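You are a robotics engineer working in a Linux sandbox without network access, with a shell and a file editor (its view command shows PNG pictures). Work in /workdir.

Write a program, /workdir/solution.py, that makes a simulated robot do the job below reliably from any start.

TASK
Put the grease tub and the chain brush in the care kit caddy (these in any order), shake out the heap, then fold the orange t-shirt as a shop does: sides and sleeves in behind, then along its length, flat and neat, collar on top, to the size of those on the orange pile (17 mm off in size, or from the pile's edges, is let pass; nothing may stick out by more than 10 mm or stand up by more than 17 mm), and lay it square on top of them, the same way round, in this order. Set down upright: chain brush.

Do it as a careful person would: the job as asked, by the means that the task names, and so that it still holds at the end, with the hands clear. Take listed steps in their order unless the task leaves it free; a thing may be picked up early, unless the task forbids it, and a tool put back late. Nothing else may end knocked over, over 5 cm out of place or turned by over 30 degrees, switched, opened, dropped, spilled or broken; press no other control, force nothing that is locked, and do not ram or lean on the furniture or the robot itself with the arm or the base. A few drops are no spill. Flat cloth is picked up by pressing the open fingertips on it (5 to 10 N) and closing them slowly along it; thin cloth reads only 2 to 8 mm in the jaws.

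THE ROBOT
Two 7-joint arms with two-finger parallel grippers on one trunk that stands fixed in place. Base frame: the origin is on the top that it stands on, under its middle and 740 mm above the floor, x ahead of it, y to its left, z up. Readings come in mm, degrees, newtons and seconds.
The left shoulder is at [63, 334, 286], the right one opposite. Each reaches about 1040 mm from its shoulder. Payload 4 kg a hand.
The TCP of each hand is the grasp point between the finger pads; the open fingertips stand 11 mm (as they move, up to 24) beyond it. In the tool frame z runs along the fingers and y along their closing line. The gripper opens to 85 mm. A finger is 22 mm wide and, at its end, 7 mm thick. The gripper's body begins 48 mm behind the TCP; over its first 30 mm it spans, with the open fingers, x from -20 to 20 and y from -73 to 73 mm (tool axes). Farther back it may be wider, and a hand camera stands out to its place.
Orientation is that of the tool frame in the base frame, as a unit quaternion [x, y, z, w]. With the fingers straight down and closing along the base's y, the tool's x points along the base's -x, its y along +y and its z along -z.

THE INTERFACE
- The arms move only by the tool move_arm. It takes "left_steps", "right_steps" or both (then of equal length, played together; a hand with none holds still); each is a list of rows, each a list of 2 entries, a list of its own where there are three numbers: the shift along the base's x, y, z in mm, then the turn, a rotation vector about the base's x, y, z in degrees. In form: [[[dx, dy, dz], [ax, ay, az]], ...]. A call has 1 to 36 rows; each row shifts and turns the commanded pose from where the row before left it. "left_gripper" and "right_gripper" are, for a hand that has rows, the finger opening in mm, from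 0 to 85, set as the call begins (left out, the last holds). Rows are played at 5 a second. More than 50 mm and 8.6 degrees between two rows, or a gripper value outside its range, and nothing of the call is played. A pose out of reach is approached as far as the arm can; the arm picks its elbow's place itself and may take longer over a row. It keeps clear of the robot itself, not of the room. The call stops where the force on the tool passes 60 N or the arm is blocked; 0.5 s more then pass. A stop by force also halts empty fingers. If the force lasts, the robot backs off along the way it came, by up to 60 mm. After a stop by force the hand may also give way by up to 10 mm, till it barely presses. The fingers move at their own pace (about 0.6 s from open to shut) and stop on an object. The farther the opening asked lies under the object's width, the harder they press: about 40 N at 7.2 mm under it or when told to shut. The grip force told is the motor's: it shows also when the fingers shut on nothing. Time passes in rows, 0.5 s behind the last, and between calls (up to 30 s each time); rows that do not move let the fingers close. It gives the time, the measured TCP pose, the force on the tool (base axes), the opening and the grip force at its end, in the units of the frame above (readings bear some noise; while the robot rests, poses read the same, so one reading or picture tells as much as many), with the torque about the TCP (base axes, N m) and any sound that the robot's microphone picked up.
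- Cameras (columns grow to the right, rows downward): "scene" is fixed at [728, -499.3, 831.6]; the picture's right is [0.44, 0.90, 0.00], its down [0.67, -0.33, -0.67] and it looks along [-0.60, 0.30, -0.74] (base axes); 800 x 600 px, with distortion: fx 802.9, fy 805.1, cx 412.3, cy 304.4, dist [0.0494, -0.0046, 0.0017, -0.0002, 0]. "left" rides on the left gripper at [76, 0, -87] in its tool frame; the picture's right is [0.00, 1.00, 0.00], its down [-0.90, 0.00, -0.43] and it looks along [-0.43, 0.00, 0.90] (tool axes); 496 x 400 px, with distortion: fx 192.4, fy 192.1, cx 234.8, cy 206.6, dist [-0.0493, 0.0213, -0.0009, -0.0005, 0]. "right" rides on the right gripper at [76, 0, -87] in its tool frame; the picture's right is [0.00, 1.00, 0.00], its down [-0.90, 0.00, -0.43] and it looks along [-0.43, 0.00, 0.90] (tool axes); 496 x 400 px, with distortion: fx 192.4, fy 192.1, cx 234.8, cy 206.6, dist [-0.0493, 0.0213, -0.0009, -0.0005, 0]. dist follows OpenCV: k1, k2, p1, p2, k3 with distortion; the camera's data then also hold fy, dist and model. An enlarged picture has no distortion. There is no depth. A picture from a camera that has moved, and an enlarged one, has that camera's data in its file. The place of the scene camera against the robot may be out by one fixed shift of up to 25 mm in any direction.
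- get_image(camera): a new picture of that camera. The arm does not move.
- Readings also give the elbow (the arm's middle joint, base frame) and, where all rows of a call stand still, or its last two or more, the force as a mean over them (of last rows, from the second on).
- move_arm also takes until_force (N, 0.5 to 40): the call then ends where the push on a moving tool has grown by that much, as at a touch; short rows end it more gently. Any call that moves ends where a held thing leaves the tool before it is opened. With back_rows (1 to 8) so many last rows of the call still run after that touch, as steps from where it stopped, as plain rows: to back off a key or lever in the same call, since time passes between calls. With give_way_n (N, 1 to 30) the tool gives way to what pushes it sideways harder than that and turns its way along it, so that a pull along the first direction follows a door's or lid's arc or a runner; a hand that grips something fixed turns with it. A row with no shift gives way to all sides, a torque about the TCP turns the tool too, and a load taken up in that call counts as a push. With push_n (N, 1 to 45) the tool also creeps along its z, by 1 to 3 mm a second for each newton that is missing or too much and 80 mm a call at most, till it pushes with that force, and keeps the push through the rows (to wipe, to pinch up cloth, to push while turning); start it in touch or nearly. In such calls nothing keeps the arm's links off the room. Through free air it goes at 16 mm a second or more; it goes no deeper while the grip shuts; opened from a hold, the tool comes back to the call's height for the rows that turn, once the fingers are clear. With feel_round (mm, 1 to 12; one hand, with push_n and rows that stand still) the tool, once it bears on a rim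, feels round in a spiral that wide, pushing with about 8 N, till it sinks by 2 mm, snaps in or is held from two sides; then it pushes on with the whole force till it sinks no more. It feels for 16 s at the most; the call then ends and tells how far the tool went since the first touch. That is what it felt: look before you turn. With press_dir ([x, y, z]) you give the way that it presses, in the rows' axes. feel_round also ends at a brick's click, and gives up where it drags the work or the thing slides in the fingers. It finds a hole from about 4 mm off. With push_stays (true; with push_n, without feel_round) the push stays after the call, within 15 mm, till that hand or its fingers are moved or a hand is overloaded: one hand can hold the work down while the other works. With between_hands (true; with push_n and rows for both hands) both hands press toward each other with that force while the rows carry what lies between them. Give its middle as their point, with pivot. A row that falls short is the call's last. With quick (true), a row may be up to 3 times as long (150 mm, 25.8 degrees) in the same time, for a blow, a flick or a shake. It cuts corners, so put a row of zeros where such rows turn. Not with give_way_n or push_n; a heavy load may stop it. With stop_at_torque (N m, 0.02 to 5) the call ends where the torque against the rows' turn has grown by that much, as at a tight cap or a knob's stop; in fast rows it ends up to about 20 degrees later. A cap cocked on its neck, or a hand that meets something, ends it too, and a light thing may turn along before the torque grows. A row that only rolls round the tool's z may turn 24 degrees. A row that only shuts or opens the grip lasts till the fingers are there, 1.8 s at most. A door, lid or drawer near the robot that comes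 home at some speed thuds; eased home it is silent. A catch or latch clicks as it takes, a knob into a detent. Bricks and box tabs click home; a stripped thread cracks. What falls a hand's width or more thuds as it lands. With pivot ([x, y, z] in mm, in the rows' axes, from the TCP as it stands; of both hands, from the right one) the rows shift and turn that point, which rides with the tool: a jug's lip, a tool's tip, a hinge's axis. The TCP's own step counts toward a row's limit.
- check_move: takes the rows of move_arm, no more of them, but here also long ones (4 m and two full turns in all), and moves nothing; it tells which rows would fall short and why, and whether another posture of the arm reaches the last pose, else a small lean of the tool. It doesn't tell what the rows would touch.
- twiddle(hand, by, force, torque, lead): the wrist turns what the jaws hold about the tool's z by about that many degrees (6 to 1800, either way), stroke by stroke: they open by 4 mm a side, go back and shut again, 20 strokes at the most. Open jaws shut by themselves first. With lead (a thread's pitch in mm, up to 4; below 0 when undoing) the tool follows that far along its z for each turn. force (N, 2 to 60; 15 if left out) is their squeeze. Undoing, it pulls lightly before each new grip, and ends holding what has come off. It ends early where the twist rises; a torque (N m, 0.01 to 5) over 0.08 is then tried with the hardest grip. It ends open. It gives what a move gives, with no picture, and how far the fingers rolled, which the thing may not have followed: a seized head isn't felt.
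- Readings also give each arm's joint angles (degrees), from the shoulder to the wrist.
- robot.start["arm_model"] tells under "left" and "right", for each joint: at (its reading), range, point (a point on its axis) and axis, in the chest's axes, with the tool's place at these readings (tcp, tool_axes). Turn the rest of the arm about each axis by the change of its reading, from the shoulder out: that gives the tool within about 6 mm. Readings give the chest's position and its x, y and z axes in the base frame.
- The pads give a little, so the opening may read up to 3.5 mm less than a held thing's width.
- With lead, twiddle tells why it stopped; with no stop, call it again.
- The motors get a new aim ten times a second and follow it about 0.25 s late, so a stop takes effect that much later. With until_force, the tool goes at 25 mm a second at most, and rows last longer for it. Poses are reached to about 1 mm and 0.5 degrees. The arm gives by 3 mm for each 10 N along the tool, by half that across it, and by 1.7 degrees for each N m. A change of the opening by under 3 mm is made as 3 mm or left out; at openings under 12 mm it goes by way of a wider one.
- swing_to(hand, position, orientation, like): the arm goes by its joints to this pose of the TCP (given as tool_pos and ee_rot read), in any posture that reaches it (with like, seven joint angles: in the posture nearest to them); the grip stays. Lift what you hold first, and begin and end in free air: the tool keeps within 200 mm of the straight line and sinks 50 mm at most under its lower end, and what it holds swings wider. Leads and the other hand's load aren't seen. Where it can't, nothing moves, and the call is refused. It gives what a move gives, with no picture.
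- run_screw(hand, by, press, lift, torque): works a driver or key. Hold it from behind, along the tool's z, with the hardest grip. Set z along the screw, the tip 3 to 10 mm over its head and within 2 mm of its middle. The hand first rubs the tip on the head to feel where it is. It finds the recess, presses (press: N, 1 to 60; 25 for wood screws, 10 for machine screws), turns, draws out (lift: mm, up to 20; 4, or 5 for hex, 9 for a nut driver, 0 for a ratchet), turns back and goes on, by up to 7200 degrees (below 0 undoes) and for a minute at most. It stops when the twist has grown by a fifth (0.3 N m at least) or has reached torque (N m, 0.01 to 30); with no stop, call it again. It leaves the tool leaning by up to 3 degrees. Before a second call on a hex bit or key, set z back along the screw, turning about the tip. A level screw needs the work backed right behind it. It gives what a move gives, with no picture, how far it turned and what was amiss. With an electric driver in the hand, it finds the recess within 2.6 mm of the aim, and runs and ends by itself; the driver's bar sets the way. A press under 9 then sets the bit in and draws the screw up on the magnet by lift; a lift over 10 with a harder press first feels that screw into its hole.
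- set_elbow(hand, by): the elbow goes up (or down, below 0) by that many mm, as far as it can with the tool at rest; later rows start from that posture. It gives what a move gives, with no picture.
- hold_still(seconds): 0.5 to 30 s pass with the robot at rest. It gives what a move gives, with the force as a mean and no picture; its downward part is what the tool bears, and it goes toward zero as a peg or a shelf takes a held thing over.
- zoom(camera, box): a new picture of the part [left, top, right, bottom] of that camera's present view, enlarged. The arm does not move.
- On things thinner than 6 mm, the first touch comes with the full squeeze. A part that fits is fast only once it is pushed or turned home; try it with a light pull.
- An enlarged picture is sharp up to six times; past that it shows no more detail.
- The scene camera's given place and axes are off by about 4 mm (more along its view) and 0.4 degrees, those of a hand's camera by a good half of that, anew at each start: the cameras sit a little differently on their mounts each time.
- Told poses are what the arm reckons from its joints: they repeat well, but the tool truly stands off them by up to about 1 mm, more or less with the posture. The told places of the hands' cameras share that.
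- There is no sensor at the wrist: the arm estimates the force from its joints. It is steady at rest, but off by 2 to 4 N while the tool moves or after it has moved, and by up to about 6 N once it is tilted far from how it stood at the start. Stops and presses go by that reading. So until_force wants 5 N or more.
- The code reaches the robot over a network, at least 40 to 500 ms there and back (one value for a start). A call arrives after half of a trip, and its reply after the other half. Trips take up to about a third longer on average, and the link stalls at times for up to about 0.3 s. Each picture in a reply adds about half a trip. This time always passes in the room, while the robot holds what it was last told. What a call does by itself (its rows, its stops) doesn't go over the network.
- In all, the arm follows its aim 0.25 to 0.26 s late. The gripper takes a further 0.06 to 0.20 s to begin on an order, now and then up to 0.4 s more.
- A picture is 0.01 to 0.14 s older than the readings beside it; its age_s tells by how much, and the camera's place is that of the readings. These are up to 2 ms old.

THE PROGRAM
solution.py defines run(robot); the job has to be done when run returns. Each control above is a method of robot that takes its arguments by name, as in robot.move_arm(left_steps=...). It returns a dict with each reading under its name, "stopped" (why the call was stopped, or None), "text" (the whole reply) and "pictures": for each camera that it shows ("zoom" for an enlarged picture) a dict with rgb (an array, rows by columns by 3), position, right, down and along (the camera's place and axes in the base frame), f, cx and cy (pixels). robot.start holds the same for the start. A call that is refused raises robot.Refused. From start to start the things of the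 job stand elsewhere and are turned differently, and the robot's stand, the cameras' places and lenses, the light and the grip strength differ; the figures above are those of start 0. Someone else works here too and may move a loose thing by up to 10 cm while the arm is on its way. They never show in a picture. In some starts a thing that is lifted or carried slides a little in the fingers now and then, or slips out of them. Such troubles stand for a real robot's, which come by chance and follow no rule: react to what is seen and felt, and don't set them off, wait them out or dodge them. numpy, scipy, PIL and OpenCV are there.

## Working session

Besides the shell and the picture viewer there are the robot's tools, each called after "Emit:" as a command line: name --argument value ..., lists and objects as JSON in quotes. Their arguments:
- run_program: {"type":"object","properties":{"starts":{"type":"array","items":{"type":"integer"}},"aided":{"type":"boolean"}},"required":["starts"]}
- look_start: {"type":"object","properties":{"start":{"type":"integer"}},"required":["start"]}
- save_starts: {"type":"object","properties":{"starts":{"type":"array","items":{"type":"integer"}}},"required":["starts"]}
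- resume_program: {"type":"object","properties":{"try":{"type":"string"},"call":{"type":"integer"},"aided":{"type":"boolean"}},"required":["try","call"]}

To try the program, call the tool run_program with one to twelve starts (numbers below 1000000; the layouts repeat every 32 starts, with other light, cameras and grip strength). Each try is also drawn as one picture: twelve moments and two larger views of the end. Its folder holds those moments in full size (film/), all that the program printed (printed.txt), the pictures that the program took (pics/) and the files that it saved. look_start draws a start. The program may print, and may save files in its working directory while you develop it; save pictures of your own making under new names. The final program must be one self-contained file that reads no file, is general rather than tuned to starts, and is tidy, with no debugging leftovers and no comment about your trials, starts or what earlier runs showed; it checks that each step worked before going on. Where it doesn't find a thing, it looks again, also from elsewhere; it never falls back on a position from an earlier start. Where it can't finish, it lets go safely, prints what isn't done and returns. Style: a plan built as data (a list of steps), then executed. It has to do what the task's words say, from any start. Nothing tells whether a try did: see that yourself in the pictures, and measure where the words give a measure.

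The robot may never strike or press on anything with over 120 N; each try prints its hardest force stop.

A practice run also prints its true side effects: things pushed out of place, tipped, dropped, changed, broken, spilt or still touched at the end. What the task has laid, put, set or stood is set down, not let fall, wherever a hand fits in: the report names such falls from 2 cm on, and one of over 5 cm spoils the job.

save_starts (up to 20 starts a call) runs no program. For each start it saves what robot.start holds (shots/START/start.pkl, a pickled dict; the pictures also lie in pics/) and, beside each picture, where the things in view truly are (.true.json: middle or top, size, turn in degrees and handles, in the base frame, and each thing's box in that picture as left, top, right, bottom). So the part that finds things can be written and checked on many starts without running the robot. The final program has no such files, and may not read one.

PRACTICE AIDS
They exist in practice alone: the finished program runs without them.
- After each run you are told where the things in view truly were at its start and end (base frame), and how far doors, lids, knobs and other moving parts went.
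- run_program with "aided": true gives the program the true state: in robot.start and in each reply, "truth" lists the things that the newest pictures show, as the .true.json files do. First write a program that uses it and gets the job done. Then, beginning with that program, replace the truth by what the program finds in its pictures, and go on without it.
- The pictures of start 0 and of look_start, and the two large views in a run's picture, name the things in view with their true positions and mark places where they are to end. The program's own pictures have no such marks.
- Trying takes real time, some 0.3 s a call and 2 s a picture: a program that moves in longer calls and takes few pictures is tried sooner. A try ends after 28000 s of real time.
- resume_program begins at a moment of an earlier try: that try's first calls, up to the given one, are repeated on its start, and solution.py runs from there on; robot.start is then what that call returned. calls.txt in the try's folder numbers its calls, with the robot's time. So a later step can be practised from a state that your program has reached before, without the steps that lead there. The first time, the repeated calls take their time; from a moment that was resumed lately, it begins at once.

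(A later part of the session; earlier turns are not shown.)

Emit:
run_program --starts '[147,148,149,150,151,152,153,154,156,157,158,159]'

```text
start 147: the program ran to its end; ended at 570 s after 308 calls; force stops 0; side effects: none; picture: runs/074_start147/film.png
truly, at the start (base frame, mm): grease tub middle [277.0, -288.0, 19.0], turned -160.0 degrees; care kit caddy top [304.0, -471.0, 4.0], turned -45.0 degrees; chain brush middle [233.0, -348.0, 18.0], turned -53.0 degrees; orange t-shirt middle [389.0, -5.0, 22.0], its own corners (two of the hem, then the upper outer ends) [[333.0, 2.0, 3.0], [395.0, -2.0, 2.0], [384.0, -75.0, 1.0], [411.0, 116.0, 2.0]], the middle of its top edge [446.0, 2.0, 2.0], 22% lying open; yellow polishing cloth middle [517.0, -225.0, 16.0], its own corners [[541.0, -240.0, 1.0], [476.0, -301.0, 1.0], [583.0, -285.0, 48.0], [618.0, -147.0, 1.0]], 27% lying open; care kit caddy middle [335.0, -440.0, 11.0], turned -45.0 degrees; wash bottle middle [364.0, -206.0, 49.0], turned -45.0 degrees; oil bottle middle [320.0, -250.0, 44.0], turned -45.0 degrees; bottle cap middle [178.0, -392.0, 10.0], turned -45.0 degrees
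truly, at the end (base frame, mm): grease tub middle [348.0, -467.0, 23.0], turned -160.0 degrees; care kit caddy top [304.0, -471.0, 4.0], turned -45.0 degrees; chain brush middle [262.0, -475.0, 22.0], turned -53.0 degrees; orange t-shirt middle [-191.0, 185.0, 75.0], its own corners (two of the hem, then the upper outer ends) [[-195.0, 232.0, 67.0], [-123.0, 224.0, 70.0], [-191.0, 216.0, 70.0], [-133.0, 201.0, 78.0]], the middle of its top edge [-139.0, 293.0, 64.0], 27% lying open; folded orange t-shirt middle [-187.0, 195.0, 52.0], turned -32.0 degrees; folded orange t-shirt middle [-181.0, 206.0, 31.0], turned -31.0 degrees; folded orange t-shirt middle [-190.0, 205.0, 10.0], turned -33.0 degrees; wash bottle middle [364.0, -206.0, 49.0], turned -45.0 degrees; oil bottle middle [320.0, -250.0, 44.0], turned -45.0 degrees
Done: the tub and the brush are in the caddy, and the folded shirt lies on the pile.

start 148: the program ran to its end; ended at 470 s after 256 calls; force stops 0; side effects: none; picture: runs/074_start148/film.png
truly, at the start (base frame, mm): grease tub middle [259.0, -289.0, 19.0], turned -45.0 degrees; care kit caddy top [304.0, -471.0, 4.0], turned -45.0 degrees; chain brush middle [218.0, -342.0, 18.0], turned -44.0 degrees; orange t-shirt middle [358.0, 23.0, 22.0], its own corners (two of the hem, then the upper outer ends) [[302.0, 24.0, 3.0], [364.0, 26.0, 2.0], [360.0, -47.0, 1.0], [368.0, 145.0, 2.0]], the middle of its top edge [414.0, 34.0, 2.0], 22% lying open; yellow polishing cloth middle [517.0, -225.0, 16.0], its own corners [[541.0, -240.0, 1.0], [476.0, -301.0, 1.0], [583.0, -285.0, 48.0], [618.0, -147.0, 1.0]], 27% lying open; wash bottle middle [364.0, -206.0, 49.0], turned -45.0 degrees; care kit caddy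 middle [335.0, -440.0, 11.0], turned -45.0 degrees; oil bottle middle [320.0, -250.0, 44.0], turned -45.0 degrees; bottle cap middle [178.0, -392.0, 10.0], turned -45.0 degrees
truly, at the end (base frame, mm): grease tub middle [352.0, -462.0, 23.0], turned -46.0 degrees; care kit caddy top [304.0, -471.0, 4.0], turned -45.0 degrees; chain brush middle [270.0, -468.0, 22.0], turned -46.0 degrees; orange t-shirt middle [-211.0, 191.0, 74.0], its own corners (two of the hem, then the upper outer ends) [[-198.0, 264.0, 71.0], [-130.0, 252.0, 72.0], [-234.0, 227.0, 73.0], [-196.0, 240.0, 82.0]], the middle of its top edge [-145.0, 278.0, 70.0], 26% lying open; folded orange t-shirt middle [-203.0, 205.0, 52.0], turned -34.0 degrees; folded orange t-shirt middle [-198.0, 217.0, 31.0], turned -33.0 degrees; folded orange t-shirt middle [-206.0, 215.0, 10.0], turned -35.0 degrees; wash bottle middle [364.0, -206.0, 49.0], turned -45.0 degrees; oil bottle middle [320.0, -250.0, 44.0], turned -45.0 degrees
Done: the tub and the brush are in the caddy, and the folded shirt lies on the pile.

start 149: the program ran to its end; ended at 586 s after 311 calls; force stops 0; side effects: none; picture: runs/074_start149/film.png
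truly, at the start (base frame, mm): grease tub middle [274.0, -288.0, 19.0], turned -48.0 degrees; care kit caddy top [304.0, -471.0, 4.0], turned -45.0 degrees; chain brush middle [219.0, -344.0, 18.0], turned -59.0 degrees; orange t-shirt middle [324.0, -4.0, 22.0], its own corners (two of the hem, then the upper outer ends) [[268.0, -5.0, 3.0], [330.0, -1.0, 2.0], [328.0, -74.0, 1.0], [331.0, 118.0, 1.0]], the middle of its top edge [380.0, 9.0, 2.0], 22% lying open; care kit caddy middle [334.0, -441.0, 11.0], turned -45.0 degrees; oil bottle middle [320.0, -250.0, 44.0], turned -45.0 degrees; wash bottle middle [364.0, -206.0, 49.0], turned -45.0 degrees; yellow polishing cloth middle [517.0, -226.0, 16.0], its own corners [[541.0, -240.0, 1.0], [475.0, -301.0, 1.0], [583.0, -285.0, 48.0], [618.0, -148.0, 1.0]], 27% lying open; bottle cap middle [177.0, -392.0, 10.0], turned -45.0 degrees; bottle cap middle [144.0, -426.0, 10.0], turned -45.0 degrees
truly, at the end (base frame, mm): grease tub middle [352.0, -464.0, 23.0], turned -49.0 degrees; care kit caddy top [304.0, -471.0, 4.0], turned -45.0 degrees; chain brush middle [267.0, -473.0, 22.0], turned -59.0 degrees; orange t-shirt middle [-234.0, 169.0, 73.0], its own corners (two of the hem, then the upper outer ends) [[-226.0, 246.0, 69.0], [-172.0, 241.0, 71.0], [-249.0, 210.0, 72.0], [-192.0, 154.0, 76.0]], the middle of its top edge [-174.0, 278.0, 64.0], 29% lying open; folded orange t-shirt middle [-229.0, 182.0, 52.0], turned -27.0 degrees; folded orange t-shirt middle [-222.0, 191.0, 31.0], turned -26.0 degrees; folded orange t-shirt middle [-231.0, 189.0, 10.0], turned -28.0 degrees; wash bottle middle [364.0, -206.0, 49.0], turned -45.0 degrees; oil bottle middle [320.0, -250.0, 44.0], turned -45.0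 degrees
Could not put the grease tub in the caddy: the fingers met something on their way to the grease tub.
Done: the tub and the brush are in the caddy, and the folded shirt lies on the pile.

start 150: the program ran to its end; ended at 527 s after 288 calls; force stops 0; side effects: none; picture: runs/074_start150/film.png
truly, at the start (base frame, mm): grease tub middle [285.0, -296.0, 19.0], turned -42.0 degrees; care kit caddy top [304.0, -471.0, 4.0], turned -45.0 degrees; chain brush middle [216.0, -325.0, 18.0], turned -42.0 degrees; orange t-shirt middle [311.0, -17.0, 22.0], its own corners (two of the hem, then the upper outer ends) [[258.0, 0.0, 3.0], [318.0, -16.0, 2.0], [294.0, -85.0, 1.0], [356.0, 97.0, 2.0]], the middle of its top edge [369.0, -22.0, 2.0], 22% lying open; care kit caddy middle [334.0, -441.0, 11.0], turned -45.0 degrees; wash bottle middle [364.0, -206.0, 49.0], turned -45.0 degrees; yellow polishing cloth middle [517.0, -226.0, 16.0], its own corners [[541.0, -240.0, 1.0], [475.0, -301.0, 1.0], [583.0, -285.0, 48.0], [618.0, -148.0, 1.0]], 27% lying open; bottle cap middle [177.0, -392.0, 10.0], turned -45.0 degrees; oil bottle middle [320.0, -250.0, 44.0], turned -45.0 degrees; bottle cap middle [144.0, -426.0, 10.0], turned -45.0 degrees
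truly, at the end (base frame, mm): grease tub middle [351.0, -461.0, 23.0], turned -42.0 degrees; care kit caddy top [304.0, -471.0, 4.0], turned -45.0 degrees; chain brush middle [269.0, -468.0, 22.0], turned -45.0 degrees; orange t-shirt middle [-218.0, 228.0, 74.0], its own corners (two of the hem, then the upper outer ends) [[-161.0, 286.0, 69.0], [-114.0, 222.0, 72.0], [-229.0, 251.0, 70.0], [-163.0, 206.0, 79.0]], the middle of its top edge [-109.0, 261.0, 65.0], 27% lying open; folded orange t-shirt middle [-196.0, 232.0, 52.0], turned -67.0 degrees; folded orange t-shirt middle [-188.0, 233.0, 31.0], turned -66.0 degrees; folded orange t-shirt middle [-197.0, 237.0, 10.0], turned -68.0 degrees; wash bottle middle [364.0, -206.0, 49.0], turned -45.0 degrees; oil bottle middle [320.0, -250.0, 44.0], turned -45.0 degrees
Could not put the chain brush in the caddy: the chain brush is not in the jaws.
Done: the tub and the brush are in the caddy, and the folded shirt lies on the pile.

start 151: the program ran to its end; ended at 601 s after 328 calls; force stops 0; side effects: none; picture: runs/074_start151/film.png
truly, at the start (base frame, mm): grease tub middle [269.0, -286.0, 19.0], turned -53.0 degrees; care kit caddy top [304.0, -471.0, 4.0], turned -45.0 degrees; chain brush middle [217.0, -342.0, 18.0], turned -44.0 degrees; orange t-shirt middle [341.0, 7.0, 22.0], its own corners (two of the hem, then the upper outer ends) [[288.0, 24.0, 3.0], [348.0, 8.0, 2.0], [323.0, -61.0, 1.0], [387.0, 121.0, 2.0]], the middle of its top edge [398.0, 1.0, 2.0], 22% lying open; care kit caddy middle [335.0, -440.0, 11.0], turned -45.0 degrees; wash bottle middle [364.0, -206.0, 49.0], turned -45.0 degrees; yellow polishing cloth middle [517.0, -225.0, 16.0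], its own corners [[541.0, -240.0, 1.0], [476.0, -301.0, 1.0], [583.0, -285.0, 48.0], [618.0, -147.0, 1.0]], 27% lying open; oil bottle middle [320.0, -250.0, 44.0], turned -45.0 degrees
truly, at the end (base frame, mm): grease tub middle [355.0, -468.0, 23.0], turned -53.0 degrees; care kit caddy top [304.0, -471.0, 4.0], turned -45.0 degrees; chain brush middle [268.0, -475.0, 22.0], turned -46.0 degrees; orange t-shirt middle [-234.0, 90.0, 77.0], its own corners (two of the hem, then the upper outer ends) [[-208.0, 171.0, 65.0], [-230.0, 70.0, 69.0], [-218.0, 81.0, 70.0], [-253.0, 140.0, 83.0]], the middle of its top edge [-142.0, 174.0, 64.0], 29% lying open; folded orange t-shirt middle [-211.0, 104.0, 52.0], turned -45.0 degrees; folded orange t-shirt middle [-201.0, 112.0, 31.0], turned -44.0 degrees; folded orange t-shirt middle [-210.0, 108.0, 10.0], turned -46.0 degrees; wash bottle middle [364.0, -206.0, 49.0], turned -45.0 degrees; oil bottle middle [327.0, -260.0, 44.0], turned -45.0 degrees
Done: the tub and the brush are in the caddy, and the folded shirt lies on the pile.

start 152: the program ran to its end; ended at 322 s after 153 calls; force stops 2, the hardest at 76 N; side effects: none; picture: runs/074_start152/film.png
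truly, at the start (base frame, mm): grease tub middle [282.0, -292.0, 19.0], turned -41.0 degrees; care kit caddy top [304.0, -471.0, 4.0], turned -45.0 degrees; chain brush middle [242.0, -362.0, 18.0], turned -52.0 degrees; orange t-shirt middle [308.0, 20.0, 22.0], its own corners (two of the hem, then the upper outer ends) [[256.0, 42.0, 3.0], [315.0, 21.0, 2.0], [284.0, -46.0, 1.0], [362.0, 130.0, 2.0]], the middle of its top edge [365.0, 10.0, 2.0], 22% lying open; wash bottle middle [364.0, -206.0, 49.0], turned -45.0 degrees; yellow polishing cloth middle [517.0, -226.0, 16.0], its own corners [[541.0, -240.0, 1.0], [475.0, -301.0, 1.0], [583.0, -285.0, 48.0], [618.0, -148.0, 1.0]], 27% lying open; oil bottle middle [320.0, -250.0, 44.0], turned -45.0 degrees; care kit caddy middle [334.0, -441.0, 11.0], turned -45.0 degrees; bottle cap middle [177.0, -392.0, 10.0], turned -45.0 degrees; bottle cap middle [144.0, -426.0, 10.0], turned -45.0 degrees
truly, at the end (base frame, mm): grease tub middle [349.0, -464.0, 23.0], turned -41.0 degrees; care kit caddy top [304.0, -471.0, 4.0], turned -45.0 degrees; chain brush middle [266.0, -471.0, 22.0], turned -53.0 degrees; orange t-shirt middle [272.0, 70.0, 5.0], its own corners (two of the hem, then the upper outer ends) [[54.0, 222.0, 18.0], [314.0, 320.0, 14.0], [503.0, 63.0, 11.0], [142.0, -123.0, 22.0]], the middle of its top edge [352.0, -113.0, 7.0], 91% lying open; wash bottle middle [364.0, -206.0, 49.0], turned -45.0 degrees; oil bottle middle [320.0, -250.0, 44.0], turned -45.0 degrees
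Could not lay the shirt face down: the cloth's edge could not be pinched.
Could not open the heap: stopped in row 14 (left hand): the force on the tool passed its limit at 60 N (the readings are from after the stop) (hand on the other arm); the commanded pose is now the measured one.
Could not open the heap: the cloth's edge could not be pinched.
Could not open the heap: stopped in row 12 (right hand): the force on the tool passed its limit at 76 N (the readings are from after the stop) (hand on the other arm); the commanded pose is now the measured one.
Not done: open the heap; shake the shirt by its sleeves; shake the shirt by its hem; lay the shirt face down; stretch the sleeves; fold the first side in; fold the second side in; fold the shirt along its length; find the pile; make room at the shirt's shoulders; lift the folded shirt; lay the shirt on the pile; pat the shirt flat; smooth the collar; draw the shirt square; pat down what still stands up; get the shirt square and flat on the pile.

start 153: the program ran to its end; ended at 554 s after 250 calls; force stops 0; side effects: none; picture: runs/074_start153/film.png
truly, at the start (base frame, mm): grease tub middle [275.0, -300.0, 19.0], turned -50.0 degrees; care kit caddy top [304.0, -471.0, 4.0], turned -45.0 degrees; chain brush middle [226.0, -348.0, 18.0], turned -34.0 degrees; orange t-shirt middle [346.0, 0.0, 22.0], its own corners (two of the hem, then the upper outer ends) [[290.0, 4.0, 3.0], [352.0, 3.0, 2.0], [344.0, -70.0, 1.0], [363.0, 122.0, 2.0]], the middle of its top edge [403.0, 9.0, 2.0], 22% lying open; care kit caddy middle [335.0, -440.0, 11.0], turned -45.0 degrees; wash bottle middle [364.0, -206.0, 49.0], turned -45.0 degrees; oil bottle middle [320.0, -250.0, 44.0], turned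 -45.0 degrees; bottle cap middle [178.0, -392.0, 10.0], turned -45.0 degrees; yellow polishing cloth middle [517.0, -225.0, 16.0], its own corners [[541.0, -240.0, 1.0], [476.0, -301.0, 1.0], [583.0, -285.0, 48.0], [618.0, -147.0, 1.0]], 27% lying open; bottle cap middle [144.0, -426.0, 10.0], turned -45.0 degrees
truly, at the end (base frame, mm): grease tub middle [350.0, -464.0, 23.0], turned -50.0 degrees; care kit caddy top [304.0, -471.0, 4.0], turned -45.0 degrees; chain brush middle [266.0, -467.0, 22.0], turned -35.0 degrees; orange t-shirt middle [-248.0, 177.0, 74.0], its own corners (two of the hem, then the upper outer ends) [[-214.0, 239.0, 70.0], [-168.0, 215.0, 70.0], [-257.0, 218.0, 73.0], [-207.0, 143.0, 75.0]], the middle of its top edge [-155.0, 259.0, 64.0], 27% lying open; folded orange t-shirt middle [-237.0, 186.0, 52.0], turned -45.0 degrees; folded orange t-shirt middle [-227.0, 194.0, 31.0], turned -44.0 degrees; folded orange t-shirt middle [-236.0, 190.0, 10.0], turned -46.0 degrees; wash bottle middle [364.0, -206.0, 49.0], turned -45.0 degrees; oil bottle middle [320.0, -250.0, 44.0], turned -45.0 degrees
Done: the tub and the brush are in the caddy, and the folded shirt lies on the pile.

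start 154: the program ran to its end; ended at 535 s after 255 calls; force stops 0; side effects: none; picture: runs/074_start154/film.png
truly, at the start (base frame, mm): grease tub middle [277.0, -307.0, 19.0], turned -50.0 degrees; care kit caddy top [304.0, -471.0, 4.0], turned -45.0 degrees; chain brush middle [218.0, -354.0, 18.0], turned -44.0 degrees; orange t-shirt middle [308.0, 1.0, 22.0], its own corners (two of the hem, then the upper outer ends) [[255.0, 18.0, 3.0], [314.0, 2.0, 2.0], [289.0, -67.0, 1.0], [354.0, 114.0, 2.0]], the middle of its top edge [365.0, -5.0, 2.0], 22% lying open; care kit caddy middle [334.0, -441.0, 11.0], turned -45.0 degrees; wash bottle middle [364.0, -206.0, 49.0], turned -45.0 degrees; yellow polishing cloth middle [517.0, -226.0, 16.0], its own corners [[541.0, -240.0, 1.0], [475.0, -301.0, 1.0], [583.0, -285.0, 48.0], [618.0, -148.0, 1.0]], 27% lying open; oil bottle middle [320.0, -250.0, 44.0], turned -45.0 degrees; bottle cap middle [177.0, -392.0, 10.0], turned -45.0 degrees
truly, at the end (base frame, mm): grease tub middle [355.0, -462.0, 23.0], turned -50.0 degrees; care kit caddy top [304.0, -471.0, 4.0], turned -45.0 degrees; chain brush middle [267.0, -467.0, 22.0], turned -46.0 degrees; orange t-shirt middle [-240.0, 152.0, 76.0], its own corners (two of the hem, then the upper outer ends) [[-243.0, 231.0, 74.0], [-181.0, 231.0, 77.0], [-212.0, 146.0, 70.0], [-201.0, 136.0, 84.0]], the middle of its top edge [-193.0, 256.0, 65.0], 27% lying open; folded orange t-shirt middle [-233.0, 160.0, 52.0], turned -18.0 degrees; folded orange t-shirt middle [-225.0, 166.0, 31.0], turned -17.0 degrees; folded orange t-shirt middle [-231.0, 162.0, 10.0], turned -19.0 degrees; wash bottle middle [365.0, -206.0, 49.0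], turned -45.0 degrees; oil bottle middle [320.0, -250.0, 44.0], turned -45.0 degrees
Done: the tub and the brush are in the caddy, and the folded shirt lies on the pile.

start 156: the program ran to its end; ended at 499 s after 284 calls; force stops 0; side effects: none; picture: runs/074_start156/film.png
truly, at the start (base frame, mm): grease tub middle [277.0, -297.0, 19.0], turned -163.0 degrees; care kit caddy top [304.0, -471.0, 4.0], turned -45.0 degrees; chain brush middle [228.0, -352.0, 18.0], turned 147.0 degrees; orange t-shirt middle [379.0, -30.0, 22.0], its own corners (two of the hem, then the upper outer ends) [[326.0, -14.0, 3.0], [386.0, -28.0, 2.0], [362.0, -98.0, 1.0], [423.0, 85.0, 2.0]], the middle of its top edge [437.0, -34.0, 2.0], 22% lying open; care kit caddy middle [335.0, -440.0, 11.0], turned -45.0 degrees; wash bottle middle [364.0, -206.0, 49.0], turned -45.0 degrees; yellow polishing cloth middle [517.0, -225.0, 16.0], its own corners [[541.0, -240.0, 1.0], [476.0, -301.0, 1.0], [583.0, -285.0, 48.0], [618.0, -147.0, 1.0]], 27% lying open; oil bottle middle [320.0, -250.0, 44.0], turned -45.0 degrees; bottle cap middle [178.0, -392.0, 10.0], turned -45.0 degrees; bottle cap middle [144.0, -426.0, 10.0], turned -45.0 degrees
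truly, at the end (base frame, mm): grease tub middle [352.0, -466.0, 23.0], turned -164.0 degrees; care kit caddy top [304.0, -471.0, 4.0], turned -45.0 degrees; chain brush middle [271.0, -469.0, 22.0], turned 145.0 degrees; orange t-shirt middle [-240.0, 171.0, 75.0], its own corners (two of the hem, then the upper outer ends) [[-187.0, 227.0, 72.0], [-178.0, 194.0, 71.0], [-244.0, 204.0, 76.0], [-187.0, 147.0, 77.0]], the middle of its top edge [-131.0, 229.0, 64.0], 27% lying open; folded orange t-shirt middle [-226.0, 180.0, 52.0], turned -58.0 degrees; folded orange t-shirt middle [-213.0, 179.0, 31.0], turned -57.0 degrees; folded orange t-shirt middle [-223.0, 181.0, 10.0], turned -60.0 degrees; wash bottle middle [364.0, -206.0, 49.0], turned -45.0 degrees; oil bottle middle [320.0, -250.0, 44.0], turned -45.0 degrees
Done: the tub and the brush are in the caddy, and the folded shirt lies on the pile.

start 157: the program ran to its end; ended at 474 s after 253 calls; force stops 0; side effects: none; picture: runs/074_start157/film.png
truly, at the start (base frame, mm): grease tub middle [285.0, -303.0, 19.0], turned -41.0 degrees; care kit caddy top [304.0, -471.0, 4.0], turned -45.0 degrees; chain brush middle [206.0, -336.0, 18.0], turned -121.0 degrees; orange t-shirt middle [354.0, 29.0, 22.0], its own corners (two of the hem, then the upper outer ends) [[303.0, 51.0, 3.0], [361.0, 30.0, 2.0], [329.0, -37.0, 1.0], [411.0, 138.0, 2.0]], the middle of its top edge [411.0, 18.0, 2.0], 22% lying open; care kit caddy middle [335.0, -440.0, 11.0], turned -45.0 degrees; bottle cap middle [178.0, -392.0, 10.0], turned -45.0 degrees; oil bottle middle [320.0, -250.0, 44.0], turned -45.0 degrees; wash bottle middle [364.0, -206.0, 49.0], turned -45.0 degrees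; bottle cap middle [144.0, -426.0, 10.0], turned -45.0 degrees; yellow polishing cloth middle [517.0, -225.0, 16.0], its own corners [[541.0, -240.0, 1.0], [476.0, -301.0, 1.0], [583.0, -285.0, 48.0], [618.0, -147.0, 1.0]], 27% lying open
truly, at the end (base frame, mm): grease tub middle [353.0, -466.0, 23.0], turned -41.0 degrees; care kit caddy top [304.0, -471.0, 4.0], turned -45.0 degrees; chain brush middle [270.0, -475.0, 22.0], turned -121.0 degrees; orange t-shirt middle [-236.0, 133.0, 74.0], its own corners (two of the hem, then the upper outer ends) [[-185.0, 198.0, 66.0], [-153.0, 159.0, 71.0], [-243.0, 161.0, 67.0], [-204.0, 91.0, 75.0]], the middle of its top edge [-141.0, 196.0, 64.0], 28% lying open; folded orange t-shirt middle [-219.0, 145.0, 52.0], turned -58.0 degrees; folded orange t-shirt middle [-205.0, 144.0, 31.0], turned -57.0 degrees; folded orange t-shirt middle [-215.0, 147.0, 10.0], turned -60.0 degrees; wash bottle middle [364.0, -206.0, 49.0], turned -45.0 degrees; oil bottle middle [320.0, -250.0, 44.0], turned -45.0 degrees
Done: the tub and the brush are in the caddy, and the folded shirt lies on the pile.

start 158: the program ran to its end; ended at 526 s after 272 calls; force stops 0; side effects: none; picture: runs/074_start158/film.png
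truly, at the start (base frame, mm): grease tub middle [273.0, -294.0, 19.0], turned -81.0 degrees; care kit caddy top [304.0, -471.0, 4.0], turned -45.0 degrees; chain brush middle [205.0, -340.0, 18.0], turned -41.0 degrees; orange t-shirt middle [306.0, 16.0, 22.0], its own corners (two of the hem, then the upper outer ends) [[262.0, 49.0, 3.0], [314.0, 15.0, 2.0], [268.0, -43.0, 1.0], [386.0, 109.0, 2.0]], the middle of its top edge [359.0, -8.0, 2.0], 22% lying open; care kit caddy middle [335.0, -440.0, 11.0], turned -45.0 degrees; wash bottle middle [364.0, -206.0, 49.0], turned -45.0 degrees; yellow polishing cloth middle [517.0, -225.0, 16.0], its own corners [[541.0, -240.0, 1.0], [476.0, -301.0, 1.0], [583.0, -285.0, 48.0], [618.0, -147.0, 1.0]], 27% lying open; oil bottle middle [320.0, -250.0, 44.0], turned -45.0 degrees; bottle cap middle [178.0, -392.0, 10.0], turned -45.0 degrees; bottle cap middle [144.0, -426.0, 10.0], turned -45.0 degrees
truly, at the end (base frame, mm): grease tub middle [348.0, -459.0, 23.0], turned -80.0 degrees; care kit caddy top [304.0, -471.0, 4.0], turned -45.0 degrees; chain brush middle [265.0, -465.0, 22.0], turned -43.0 degrees; orange t-shirt middle [-210.0, 168.0, 73.0], its own corners (two of the hem, then the upper outer ends) [[-199.0, 258.0, 67.0], [-157.0, 217.0, 72.0], [-215.0, 202.0, 68.0], [-159.0, 143.0, 75.0]], the middle of its top edge [-171.0, 275.0, 64.0], 28% lying open; folded orange t-shirt middle [-209.0, 176.0, 52.0], turned -27.0 degrees; folded orange t-shirt middle [-202.0, 185.0, 31.0], turned -25.0 degrees; folded orange t-shirt middle [-211.0, 183.0, 10.0], turned -28.0 degrees; wash bottle middle [364.0, -206.0, 49.0], turned -45.0 degrees; oil bottle middle [320.0, -250.0, 44.0], turned -45.0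 degrees
Could not fold the first side in: the cloth's edge could not be pinched.
Done: the tub and the brush are in the caddy, and the folded shirt lies on the pile.

start 159: the program ran to its end; ended at 982 s after 572 calls; force stops 0; side effects: none; picture: runs/074_start159/film.png
truly, at the start (base frame, mm): grease tub middle [291.0, -299.0, 19.0], turned -44.0 degrees; care kit caddy top [304.0, -471.0, 4.0], turned -45.0 degrees; chain brush middle [235.0, -352.0, 18.0], turned -38.0 degrees; orange t-shirt middle [319.0, -14.0, 22.0], its own corners (two of the hem, then the upper outer ends) [[270.0, 13.0, 3.0], [326.0, -14.0, 2.0], [288.0, -77.0, 1.0], [385.0, 90.0, 1.0]], the middle of its top edge [374.0, -30.0, 2.0], 22% lying open; care kit caddy middle [335.0, -440.0, 11.0], turned -45.0 degrees; wash bottle middle [364.0, -206.0, 49.0], turned -45.0 degrees; yellow polishing cloth middle [517.0, -225.0, 16.0], its own corners [[541.0, -240.0, 1.0], [476.0, -301.0, 1.0], [583.0, -285.0, 48.0], [618.0, -147.0, 1.0]], 27% lying open; oil bottle middle [320.0, -250.0, 44.0], turned -45.0 degrees; bottle cap middle [178.0, -392.0, 10.0], turned -45.0 degrees; bottle cap middle [144.0, -426.0, 10.0], turned -45.0 degrees
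truly, at the end (base frame, mm): grease tub middle [357.0, -467.0, 23.0], turned -44.0 degrees; care kit caddy top [304.0, -471.0, 4.0], turned -45.0 degrees; chain brush middle [269.0, -471.0, 22.0], turned -41.0 degrees; orange t-shirt middle [-252.0, 193.0, 76.0], its own corners (two of the hem, then the upper outer ends) [[-207.0, 256.0, 64.0], [-252.0, 162.0, 82.0], [-246.0, 225.0, 77.0], [-178.0, 193.0, 75.0]], the middle of its top edge [-146.0, 247.0, 64.0], 26% lying open; folded orange t-shirt middle [-210.0, 205.0, 52.0], turned -55.0 degrees; folded orange t-shirt middle [-196.0, 204.0, 31.0], turned -54.0 degrees; folded orange t-shirt middle [-204.0, 205.0, 10.0], turned -57.0 degrees; wash bottle middle [364.0, -206.0, 49.0], turned -45.0 degrees; oil bottle middle [320.0, -250.0, 44.0], turned -45.0 degrees
Could not put the chain brush in the caddy: the chain brush is not in the jaws.
Could not get the shirt square and flat on the pile: a part stands up by 18 mm.
Could not get the shirt square and flat on the pile: a part stands up by 17 mm.
Could not get the shirt square and flat on the pile: it is off by 4 mm in size and by 20 mm at an edge.
Not done: get the shirt square and flat on the pile.
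```

```bash
cd /workdir; cat > truth_074.json <<'EOF'
{"147":[-187,195,-32,-139,293],"148":[-203,205,-34,-145,278],"149":[-229,182,-27,-174,278],"150":[-196,232,-67,-109,261],"151":[-211,104,-45,-142,174],"153":[-237,186,-45,-155,259],"154":[-233,160,-18,-193,256],"156":[-226,180,-58,-131,229],"157":[-219,145,-58,-141,196],"158":[-209,176,-27,-171,275],"159":[-210,205,-55,-146,247]}
EOF
python3 uv.py 074 2>&1 | tail -14; cp v/a.png v/b.png; python3 uv.py 074 159 | cut -c1-80; python3 - <<'EOF'
import cv2,numpy as np
a=cv2.imread('v/b.png'); b=cv2.imread('v/a.png')[:560]
cv2.imwrite('v/b.png',np.vstack([a,b]))
EOF
sed -n 47,200p src/g_spread.py; tail -75 runs/074_start152/calls.txt | tr '\n' ';'
```

```text
/workdir/uv.py:20: RuntimeWarning: All-NaN slice encountered
  xs=[np.nanmedian(f(np.where(m,X,np.nan)[60:220],1)) for f in (np.nanmin,np.nanmax)]; fold=np.nanmedian(np.nanmin(np.where(m,Y,np.nan)[:,65:185],0))
147 345 x  -94.. 92 ( -96.. 93) y -102(-106)..111 len 217 top 32 med 20 neck [ 11. 109.] sets 6
148 289 x  -88.. 87 ( -96.. 95) y -117(-118)..103 len 221 top 31 med 24 neck [-7. 93.] sets 3
149 347 x  -86.. 96 ( -99.. 99) y -113(-114)..114 len 228 top 27 med 21 neck [ -5. 111.] sets 3
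150 325 x  -83.. 96 ( -87..101) y -113(-117)..106 len 223 top 31 med 23 neck [-7. 91.] sets 4
151 366 x  -73.. 89 (-100.. 94) y -122(-126).. 77 len 203 top 32 med 21 neck [ 1. 98.] sets 8
153 285 x  -89.. 95 ( -90..103) y -112(-114)..112 len 226 top 31 med 23 neck [ -6. 110.] sets 3
154 290 x  -85.. 97 ( -89..101) y -104(-107)..114 len 221 top 31 med 23 neck [ -8. 104.] sets 3
156 319 x  -95.. 83 ( -96.. 90) y -111(-113)..109 len 222 top 31 med 21 neck [ -9. 107.] sets 4
157 286 x  -93.. 91 ( -97.. 95) y -113(-113)..106 len 219 top 28 med 21 neck [ 2. 93.] sets 3
158 308 x  -95.. 93 ( -96.. 97) y -103(-107)..113 len 220 top 31 med 24 neck [ 11. 105.] sets 3
159 618 x  -89.. 96 ( -92.. 99) y -135(-139).. 91 len 230 top 42 med 24 neck [-2. 77.] sets 18
159 288 x  -83.. 90 ( -86.. 92) y -106(-108)..110 len 218 top 58 med 32 neck [-2
159 313 x  -85.. 90 ( -91.. 92) y -112(-116)..105 len 221 top 46 med 27 neck [-2
159 328 x  -86.. 89 ( -91.. 93) y -111(-116)..111 len 227 top 46 med 26 neck [-2
159 352 x  -85.. 93 ( -91.. 97) y -113(-116)..109 len 225 top 45 med 27 neck [-2
159 376 x  -84.. 95 ( -90.. 99) y -112(-115)..109 len 224 top 44 med 27 neck [-2
159 398 x  -81.. 96 ( -89..101) y -114(-117)..109 len 226 top 43 med 26 neck [-2
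159 408 x  -82.. 95 ( -89..101) y -114(-117)..109 len 226 top 43 med 26 neck [-2
159 425 x  -87.. 90 ( -89.. 94) y -117(-123).. 98 len 221 top 45 med 27 neck [-2
159 443 x  -88.. 88 ( -91.. 89) y -119(-124).. 99 len 223 top 46 med 27 neck [-2
159 467 x  -88.. 91 ( -90.. 97) y -122(-124).. 98 len 222 top 43 med 26 neck [-2
159 491 x  -87.. 93 ( -89.. 98) y -123(-126).. 98 len 224 top 43 med 26 neck [-2
159 513 x  -87.. 94 ( -88.. 99) y -123(-127).. 98 len 225 top 42 med 24 neck [-2
159 522 x  -86.. 94 ( -88..100) y -123(-127).. 99 len 226 top 42 med 26 neck [-2
159 539 x  -87.. 93 ( -92.. 97) y -127(-139).. 98 len 237 top 43 med 26 neck [-2
159 557 x  -90.. 91 ( -94.. 97) y -128(-139).. 98 len 237 top 45 med 26 neck [-2
159 581 x  -90.. 92 ( -93.. 96) y -129(-139).. 97 len 236 top 42 med 26 neck [-2
159 602 x  -89.. 95 ( -92.. 98) y -134(-139).. 94 len 233 top 41 med 24 neck [-2
159 618 x  -89.. 96 ( -92.. 99) y -135(-139).. 91 len 230 top 42 med 24 neck [-2
def open_heap(job):
    """Lifts the heap by a sleeve and by a fold, and draws it out so that the other sleeve lies free."""
    arms = job.arms
    plan, mask = find_heap(job)
    centre = plan.grid[mask].mean(0)
    tip, tip_out = cloth_tip(plan, mask, toward(113), 3)
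    fold, fold_out = cloth_tip(plan, mask, toward(heading(tip - centre) + 80))
    dev_draw("heap", plan, mask, [tip, fold]) #DEV
    tip, fold = tip - 11 * tip_out, fold - 15 * fold_out
    left_yaw = nearest_yaw("left", fold, heading(fold_out), 0)
    right_yaw = nearest_yaw("right", tip, heading(tip_out), 90)
    arms.travel({"right": [*tip, 100, right_yaw]})
    arms.untwist("right", 6)
    take_edges(arms, {"right": (*tip, right_yaw)}, {"right": 0.4 * tip_out}, 34, 1.3)
    lean_aside(arms, "right", [*fold, 0, left_yaw])
    arms.travel({"left": [*fold, 150, left_yaw]})
    take_edges(arms, {"left": (*fold, left_yaw)}, {"left": -fold_out}, 40)
    arms.travel({"left": [[*(fold + 10 * fold_out), 76, left_yaw], [max(centre[0] - 150, 20), 250, 236, 0],
                          [60, 260, 476, 0], [60, 120, 476, 0]],
                 "right": [[*(tip + [10, -10]), 86, right_yaw], [centre[0] + 110, 290, 236, 45],
                           [390, 260, 476, 0], [390, 120, 476, 0]]})
    arms.travel({"left": [[60, 150, 416, 0], [60, 380, 176, 0], [70, 385, 21, 0]],
                 "right": [[390, 150, 416, 0], [390, 380, 176, 0], [380, 380, 116, 0]]}, step=40)
    check_hold(arms, HANDS)
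    arms.grip(["left"], 40)


def shake_by_sleeves(job):
    """Takes the other sleeve as well, shakes the shirt and lays it down with its hem to the wall."""
    arms = job.arms
    arms.travel({"left": [moved(arms.aim["left"][:4], (-5, -10), 105), viewpoint((140, 150), 330, -60)]})
    plan = close_look(arms, "left", (0, 20), (330, 330))
    mask = cloth_mask(plan)
    tip, out = cloth_tip(plan, mask, (-0.2, -1), 1)
    dev_draw("apex", plan, mask, [tip, tip - 15 * out]) #DEV
    spot = tip - 14 * out
    yaw = nearest_yaw("left", spot, heading(out), 60)
    arms.travel({"left": [*spot, 150, yaw]})
    take_edges(arms, {"left": (*spot, yaw)}, {"left": -out}, 40, 2.0)
    arms.travel({"left": [[*spot, 146, yaw], [-30, 290, 406, 0]], "right": [[400, 350, 226, 0], [440, 290, 406, 0]]})
    shake(arms, toward(90))
    way = [(355, 376), (350, 345), (290, 300), (180, 186)]
    arms.travel({"left": [[-30, v, z, 0] for v, z in way] + [[-10, 195, 15, 0]],
                 "right": [[440, v, z, 0] for v, z in way] + [[min(free_length(job), 410), 205, 15, 0]]}, step=40)
    check_hold(arms, HANDS)
    arms.grip(HANDS, 40)


def take_hem(arms, plan, mask, outward, rightward):
    """Pinches the corners of the hem, given the way it faces and the way from the left hand to the right one."""
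    corners = {hand: cloth_tip(plan, mask, outward + 0.6 * side * rightward, 1)[0] for hand, side in zip(HANDS, (-1, 1))}
    dev_draw("hem", plan, mask, list(corners.values())) #DEV
    log("hem span", norm(corners["right"] - corners["left"])) #DEV
    along = unit(corners["right"] - corners["left"])
    spots = {hand: (*(corners[hand] + side * 12 * along - outward), heading(along) + turn)
             for hand, side, turn in (("left", 1, 0), ("right", -1, 180))}
    arms.travel({hand: [u, v, 130, yaw] for hand, (u, v, yaw) in spots.items()})
    arms.untwist("right")
    take_edges(arms, spots, {hand: -outward for hand in HANDS}, least=1.3)


def by_hem(centre, z, turn=LAY_ANGLE - 90, width=HEM_SPAN):
    """Stops for both hands as they hold the hem."""
    return pair(centre, turn, width, z, (turn, turn + 180))


def shake_by_hem(job):
    """Takes the hem's corners, shakes the shirt out and turns it to hang across the bench."""
    arms = job.arms
    arms.travel({"left": [moved(arms.aim["left"][:4], up=120), viewpoint((200, 320), 380, -90)],
                 "right": [moved(arms.aim["right"][:4], up=140), [440, 150, 200, 100]]})
    plan = close_look(arms, "left", (-30, 200), (450, WALL))
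    take_hem(arms, plan, cloth_mask(plan), toward(90), toward(0))
    middle = min(190, free_length(job) - 215)
    arms.travel(in_turn(by_hem((middle, 340), 150, 0, HEM_SPAN - 7), by_hem((middle, 300), 480, 0)))
    shake(arms, toward(90))
    check_hold(arms, HANDS)
    arms.travel(in_turn(by_hem((200, 230), 480, -20), by_hem((200, 230), 480, -40), by_hem((200, 220), 480, -60),
                        by_hem((215, 210), 480, -80), by_hem((250, 190), 480, -95)))


def lay_face_down(job):
    """Lays the hanging shirt along the bench, collar first, and once more if it is found to lie elsewhere."""
    arms = job.arms
    line = Frame((np.interp(free_length(job), [353, 403, 503], [-42, -15, 60]), 243), LAY_ANGLE)
    way = [by_hem(line.place(x, y), z) for x, y, z in ((0, 300, 360), (15, 140, 225), (10, 30, 80), (0, -12, 6))]
    planned = Frame(line.place(13, 405), LAY_ANGLE + 1.5)
    for last_pass in (False, False, True):
        arms.travel(by_hem(line.place(0, 350), 470))
        arms.travel(in_turn(by_hem(line.place(0, 410), 450), by_hem(line.place(0, 410), 425)), step=15)
        arms.travel(in_turn(*way), step=45)
        check_hold(arms, HANDS)
        stroke_out(arms, -line.along, 18, {hand: 7 for hand in HANDS})
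        arms.go({hand: moved(arms.aim[hand], up=30) for hand in HANDS}, step=10)
        job.shirt = planned
        locate_shirt(job)
        off = norm(job.shirt.place(0, [0, -BODY_LENGTH]) - planned.place(0, [0, -BODY_LENGTH]))
        log("off", off.round()) #DEV
        if DEV.pop("relay", 0): off += 50 #DEV
        if last_pass or np.all(off < [45, 30]):
            return
        take_hem(arms, *job.sight, -job.shirt.along, -job.shirt.across)
        arms.travel(in_turn(*way[-2::-1]), step=35)


def locate_shirt(job):
    plan, mask = survey(job)
    drift = plan.grid[mask].mean(0) - job.shirt.place(0, -208)
    log("drift", drift.round()) #DEV
    job.shirt, misfit = fit_spread(plan, mask, Frame(job.shirt.origin + drift * (norm(drift) > 30), job.shirt.angle))
    log("frame", job.shirt.origin.round(), round(job.shirt.angle, 1), "misfit", np.percentile(np.abs(misfit), [50, 80, 95]).round(1)) #DEV
    if np.percentile(np.abs(misfit), 80) > 25 or mask.sum() < 110000:
        raise Spoilt("the shirt does not lie spread out")
    if np.sum(mask & ~orange(plan.rgb)) > 900:
        raise Spoilt("the shirt lies face up")


def survey(job, y=-220, height=520, z=6.0):
    """Takes both hands away from the shirt and looks at it from above."""
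    arms = job.arms
    arms.travel({"left": [moved(arms.aim["left"][:4], up=100), viewpoint(job.shirt.place(0, y) - [0, 25], height, -90)],
                 "right": [moved(arms.aim["right"][:4], up=130), [450, -40, 260, 20]]})
    for hand in HANDS:
        arms.untwist(hand, 25)
    plan = close_look(arms, "left", np.add(CLOTH_AREA[0], [-60, 0]), CLOTH_AREA[1], z)
    job.sight = plan, cloth_mask(plan)
    return job.sight
79 155.3 s swing_to;80 156.4 s move_arm;81 158.9 s move_arm;82 163.2 s move_arm;83 164.6 s move_arm;84 169.1 s move_arm;85 169.2 s get_image;86 169.5 s zoom;87 172.8 s move_arm;88 175.3 s swing_to;89 177.1 s move_arm;90 178.6 s move_arm;91 179.6 s move_arm;92 183.1 s move_arm;93 185.6 s move_arm;94 190.3 s move_arm;95 192.1 s move_arm;96 194.7 s move_arm;97 199.6 s move_arm;98 201.8 s move_arm;99 203.0 s move_arm;100 204.3 s move_arm;101 209.8 s move_arm;102 210.0 s get_image;103 210.2 s zoom;104 215.2 s move_arm;105 216.9 s move_arm;106 222.8 s move_arm;107 224.7 s move_arm;108 226.2 s move_arm;109 228.2 s move_arm;110 230.3 s move_arm;111 231.4 s move_arm;112 232.8 s move_arm;113 234.3 s move_arm;114 240.2 s move_arm;115 241.3 s move_arm;116 242.7 s move_arm;117 244.4 s move_arm;118 245.7 s move_arm;119 247.3 s move_arm;120 250.7 s move_arm;121 250.9 s get_image;122 253.3 s move_arm;123 253.4 s get_image;124 253.7 s zoom;125 260.0 s move_arm;126 261.7 s move_arm;127 263.4 s move_arm;128 267.0 s move_arm;129 267.1 s get_image;130 269.6 s move_arm;131 269.7 s get_image;132 270.0 s zoom;133 276.0 s move_arm;134 290.0 s swing_to;135 291.7 s move_arm;136 293.2 s move_arm;137 294.3 s move_arm;138 295.8 s move_arm;139 297.3 s move_arm;140 298.6 s move_arm;141 299.6 s move_arm;142 301.1 s move_arm;143 302.7 s move_arm;144 304.1 s move_arm;145 305.2 s move_arm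;146 306.7 s move_arm;147 308.4 s move_arm;148 314.3 s move_arm;149 314.5 s get_image;150 316.8 s move_arm;151 316.9 s get_image;152 317.2 s zoom;153 322.0 s move_arm;
```

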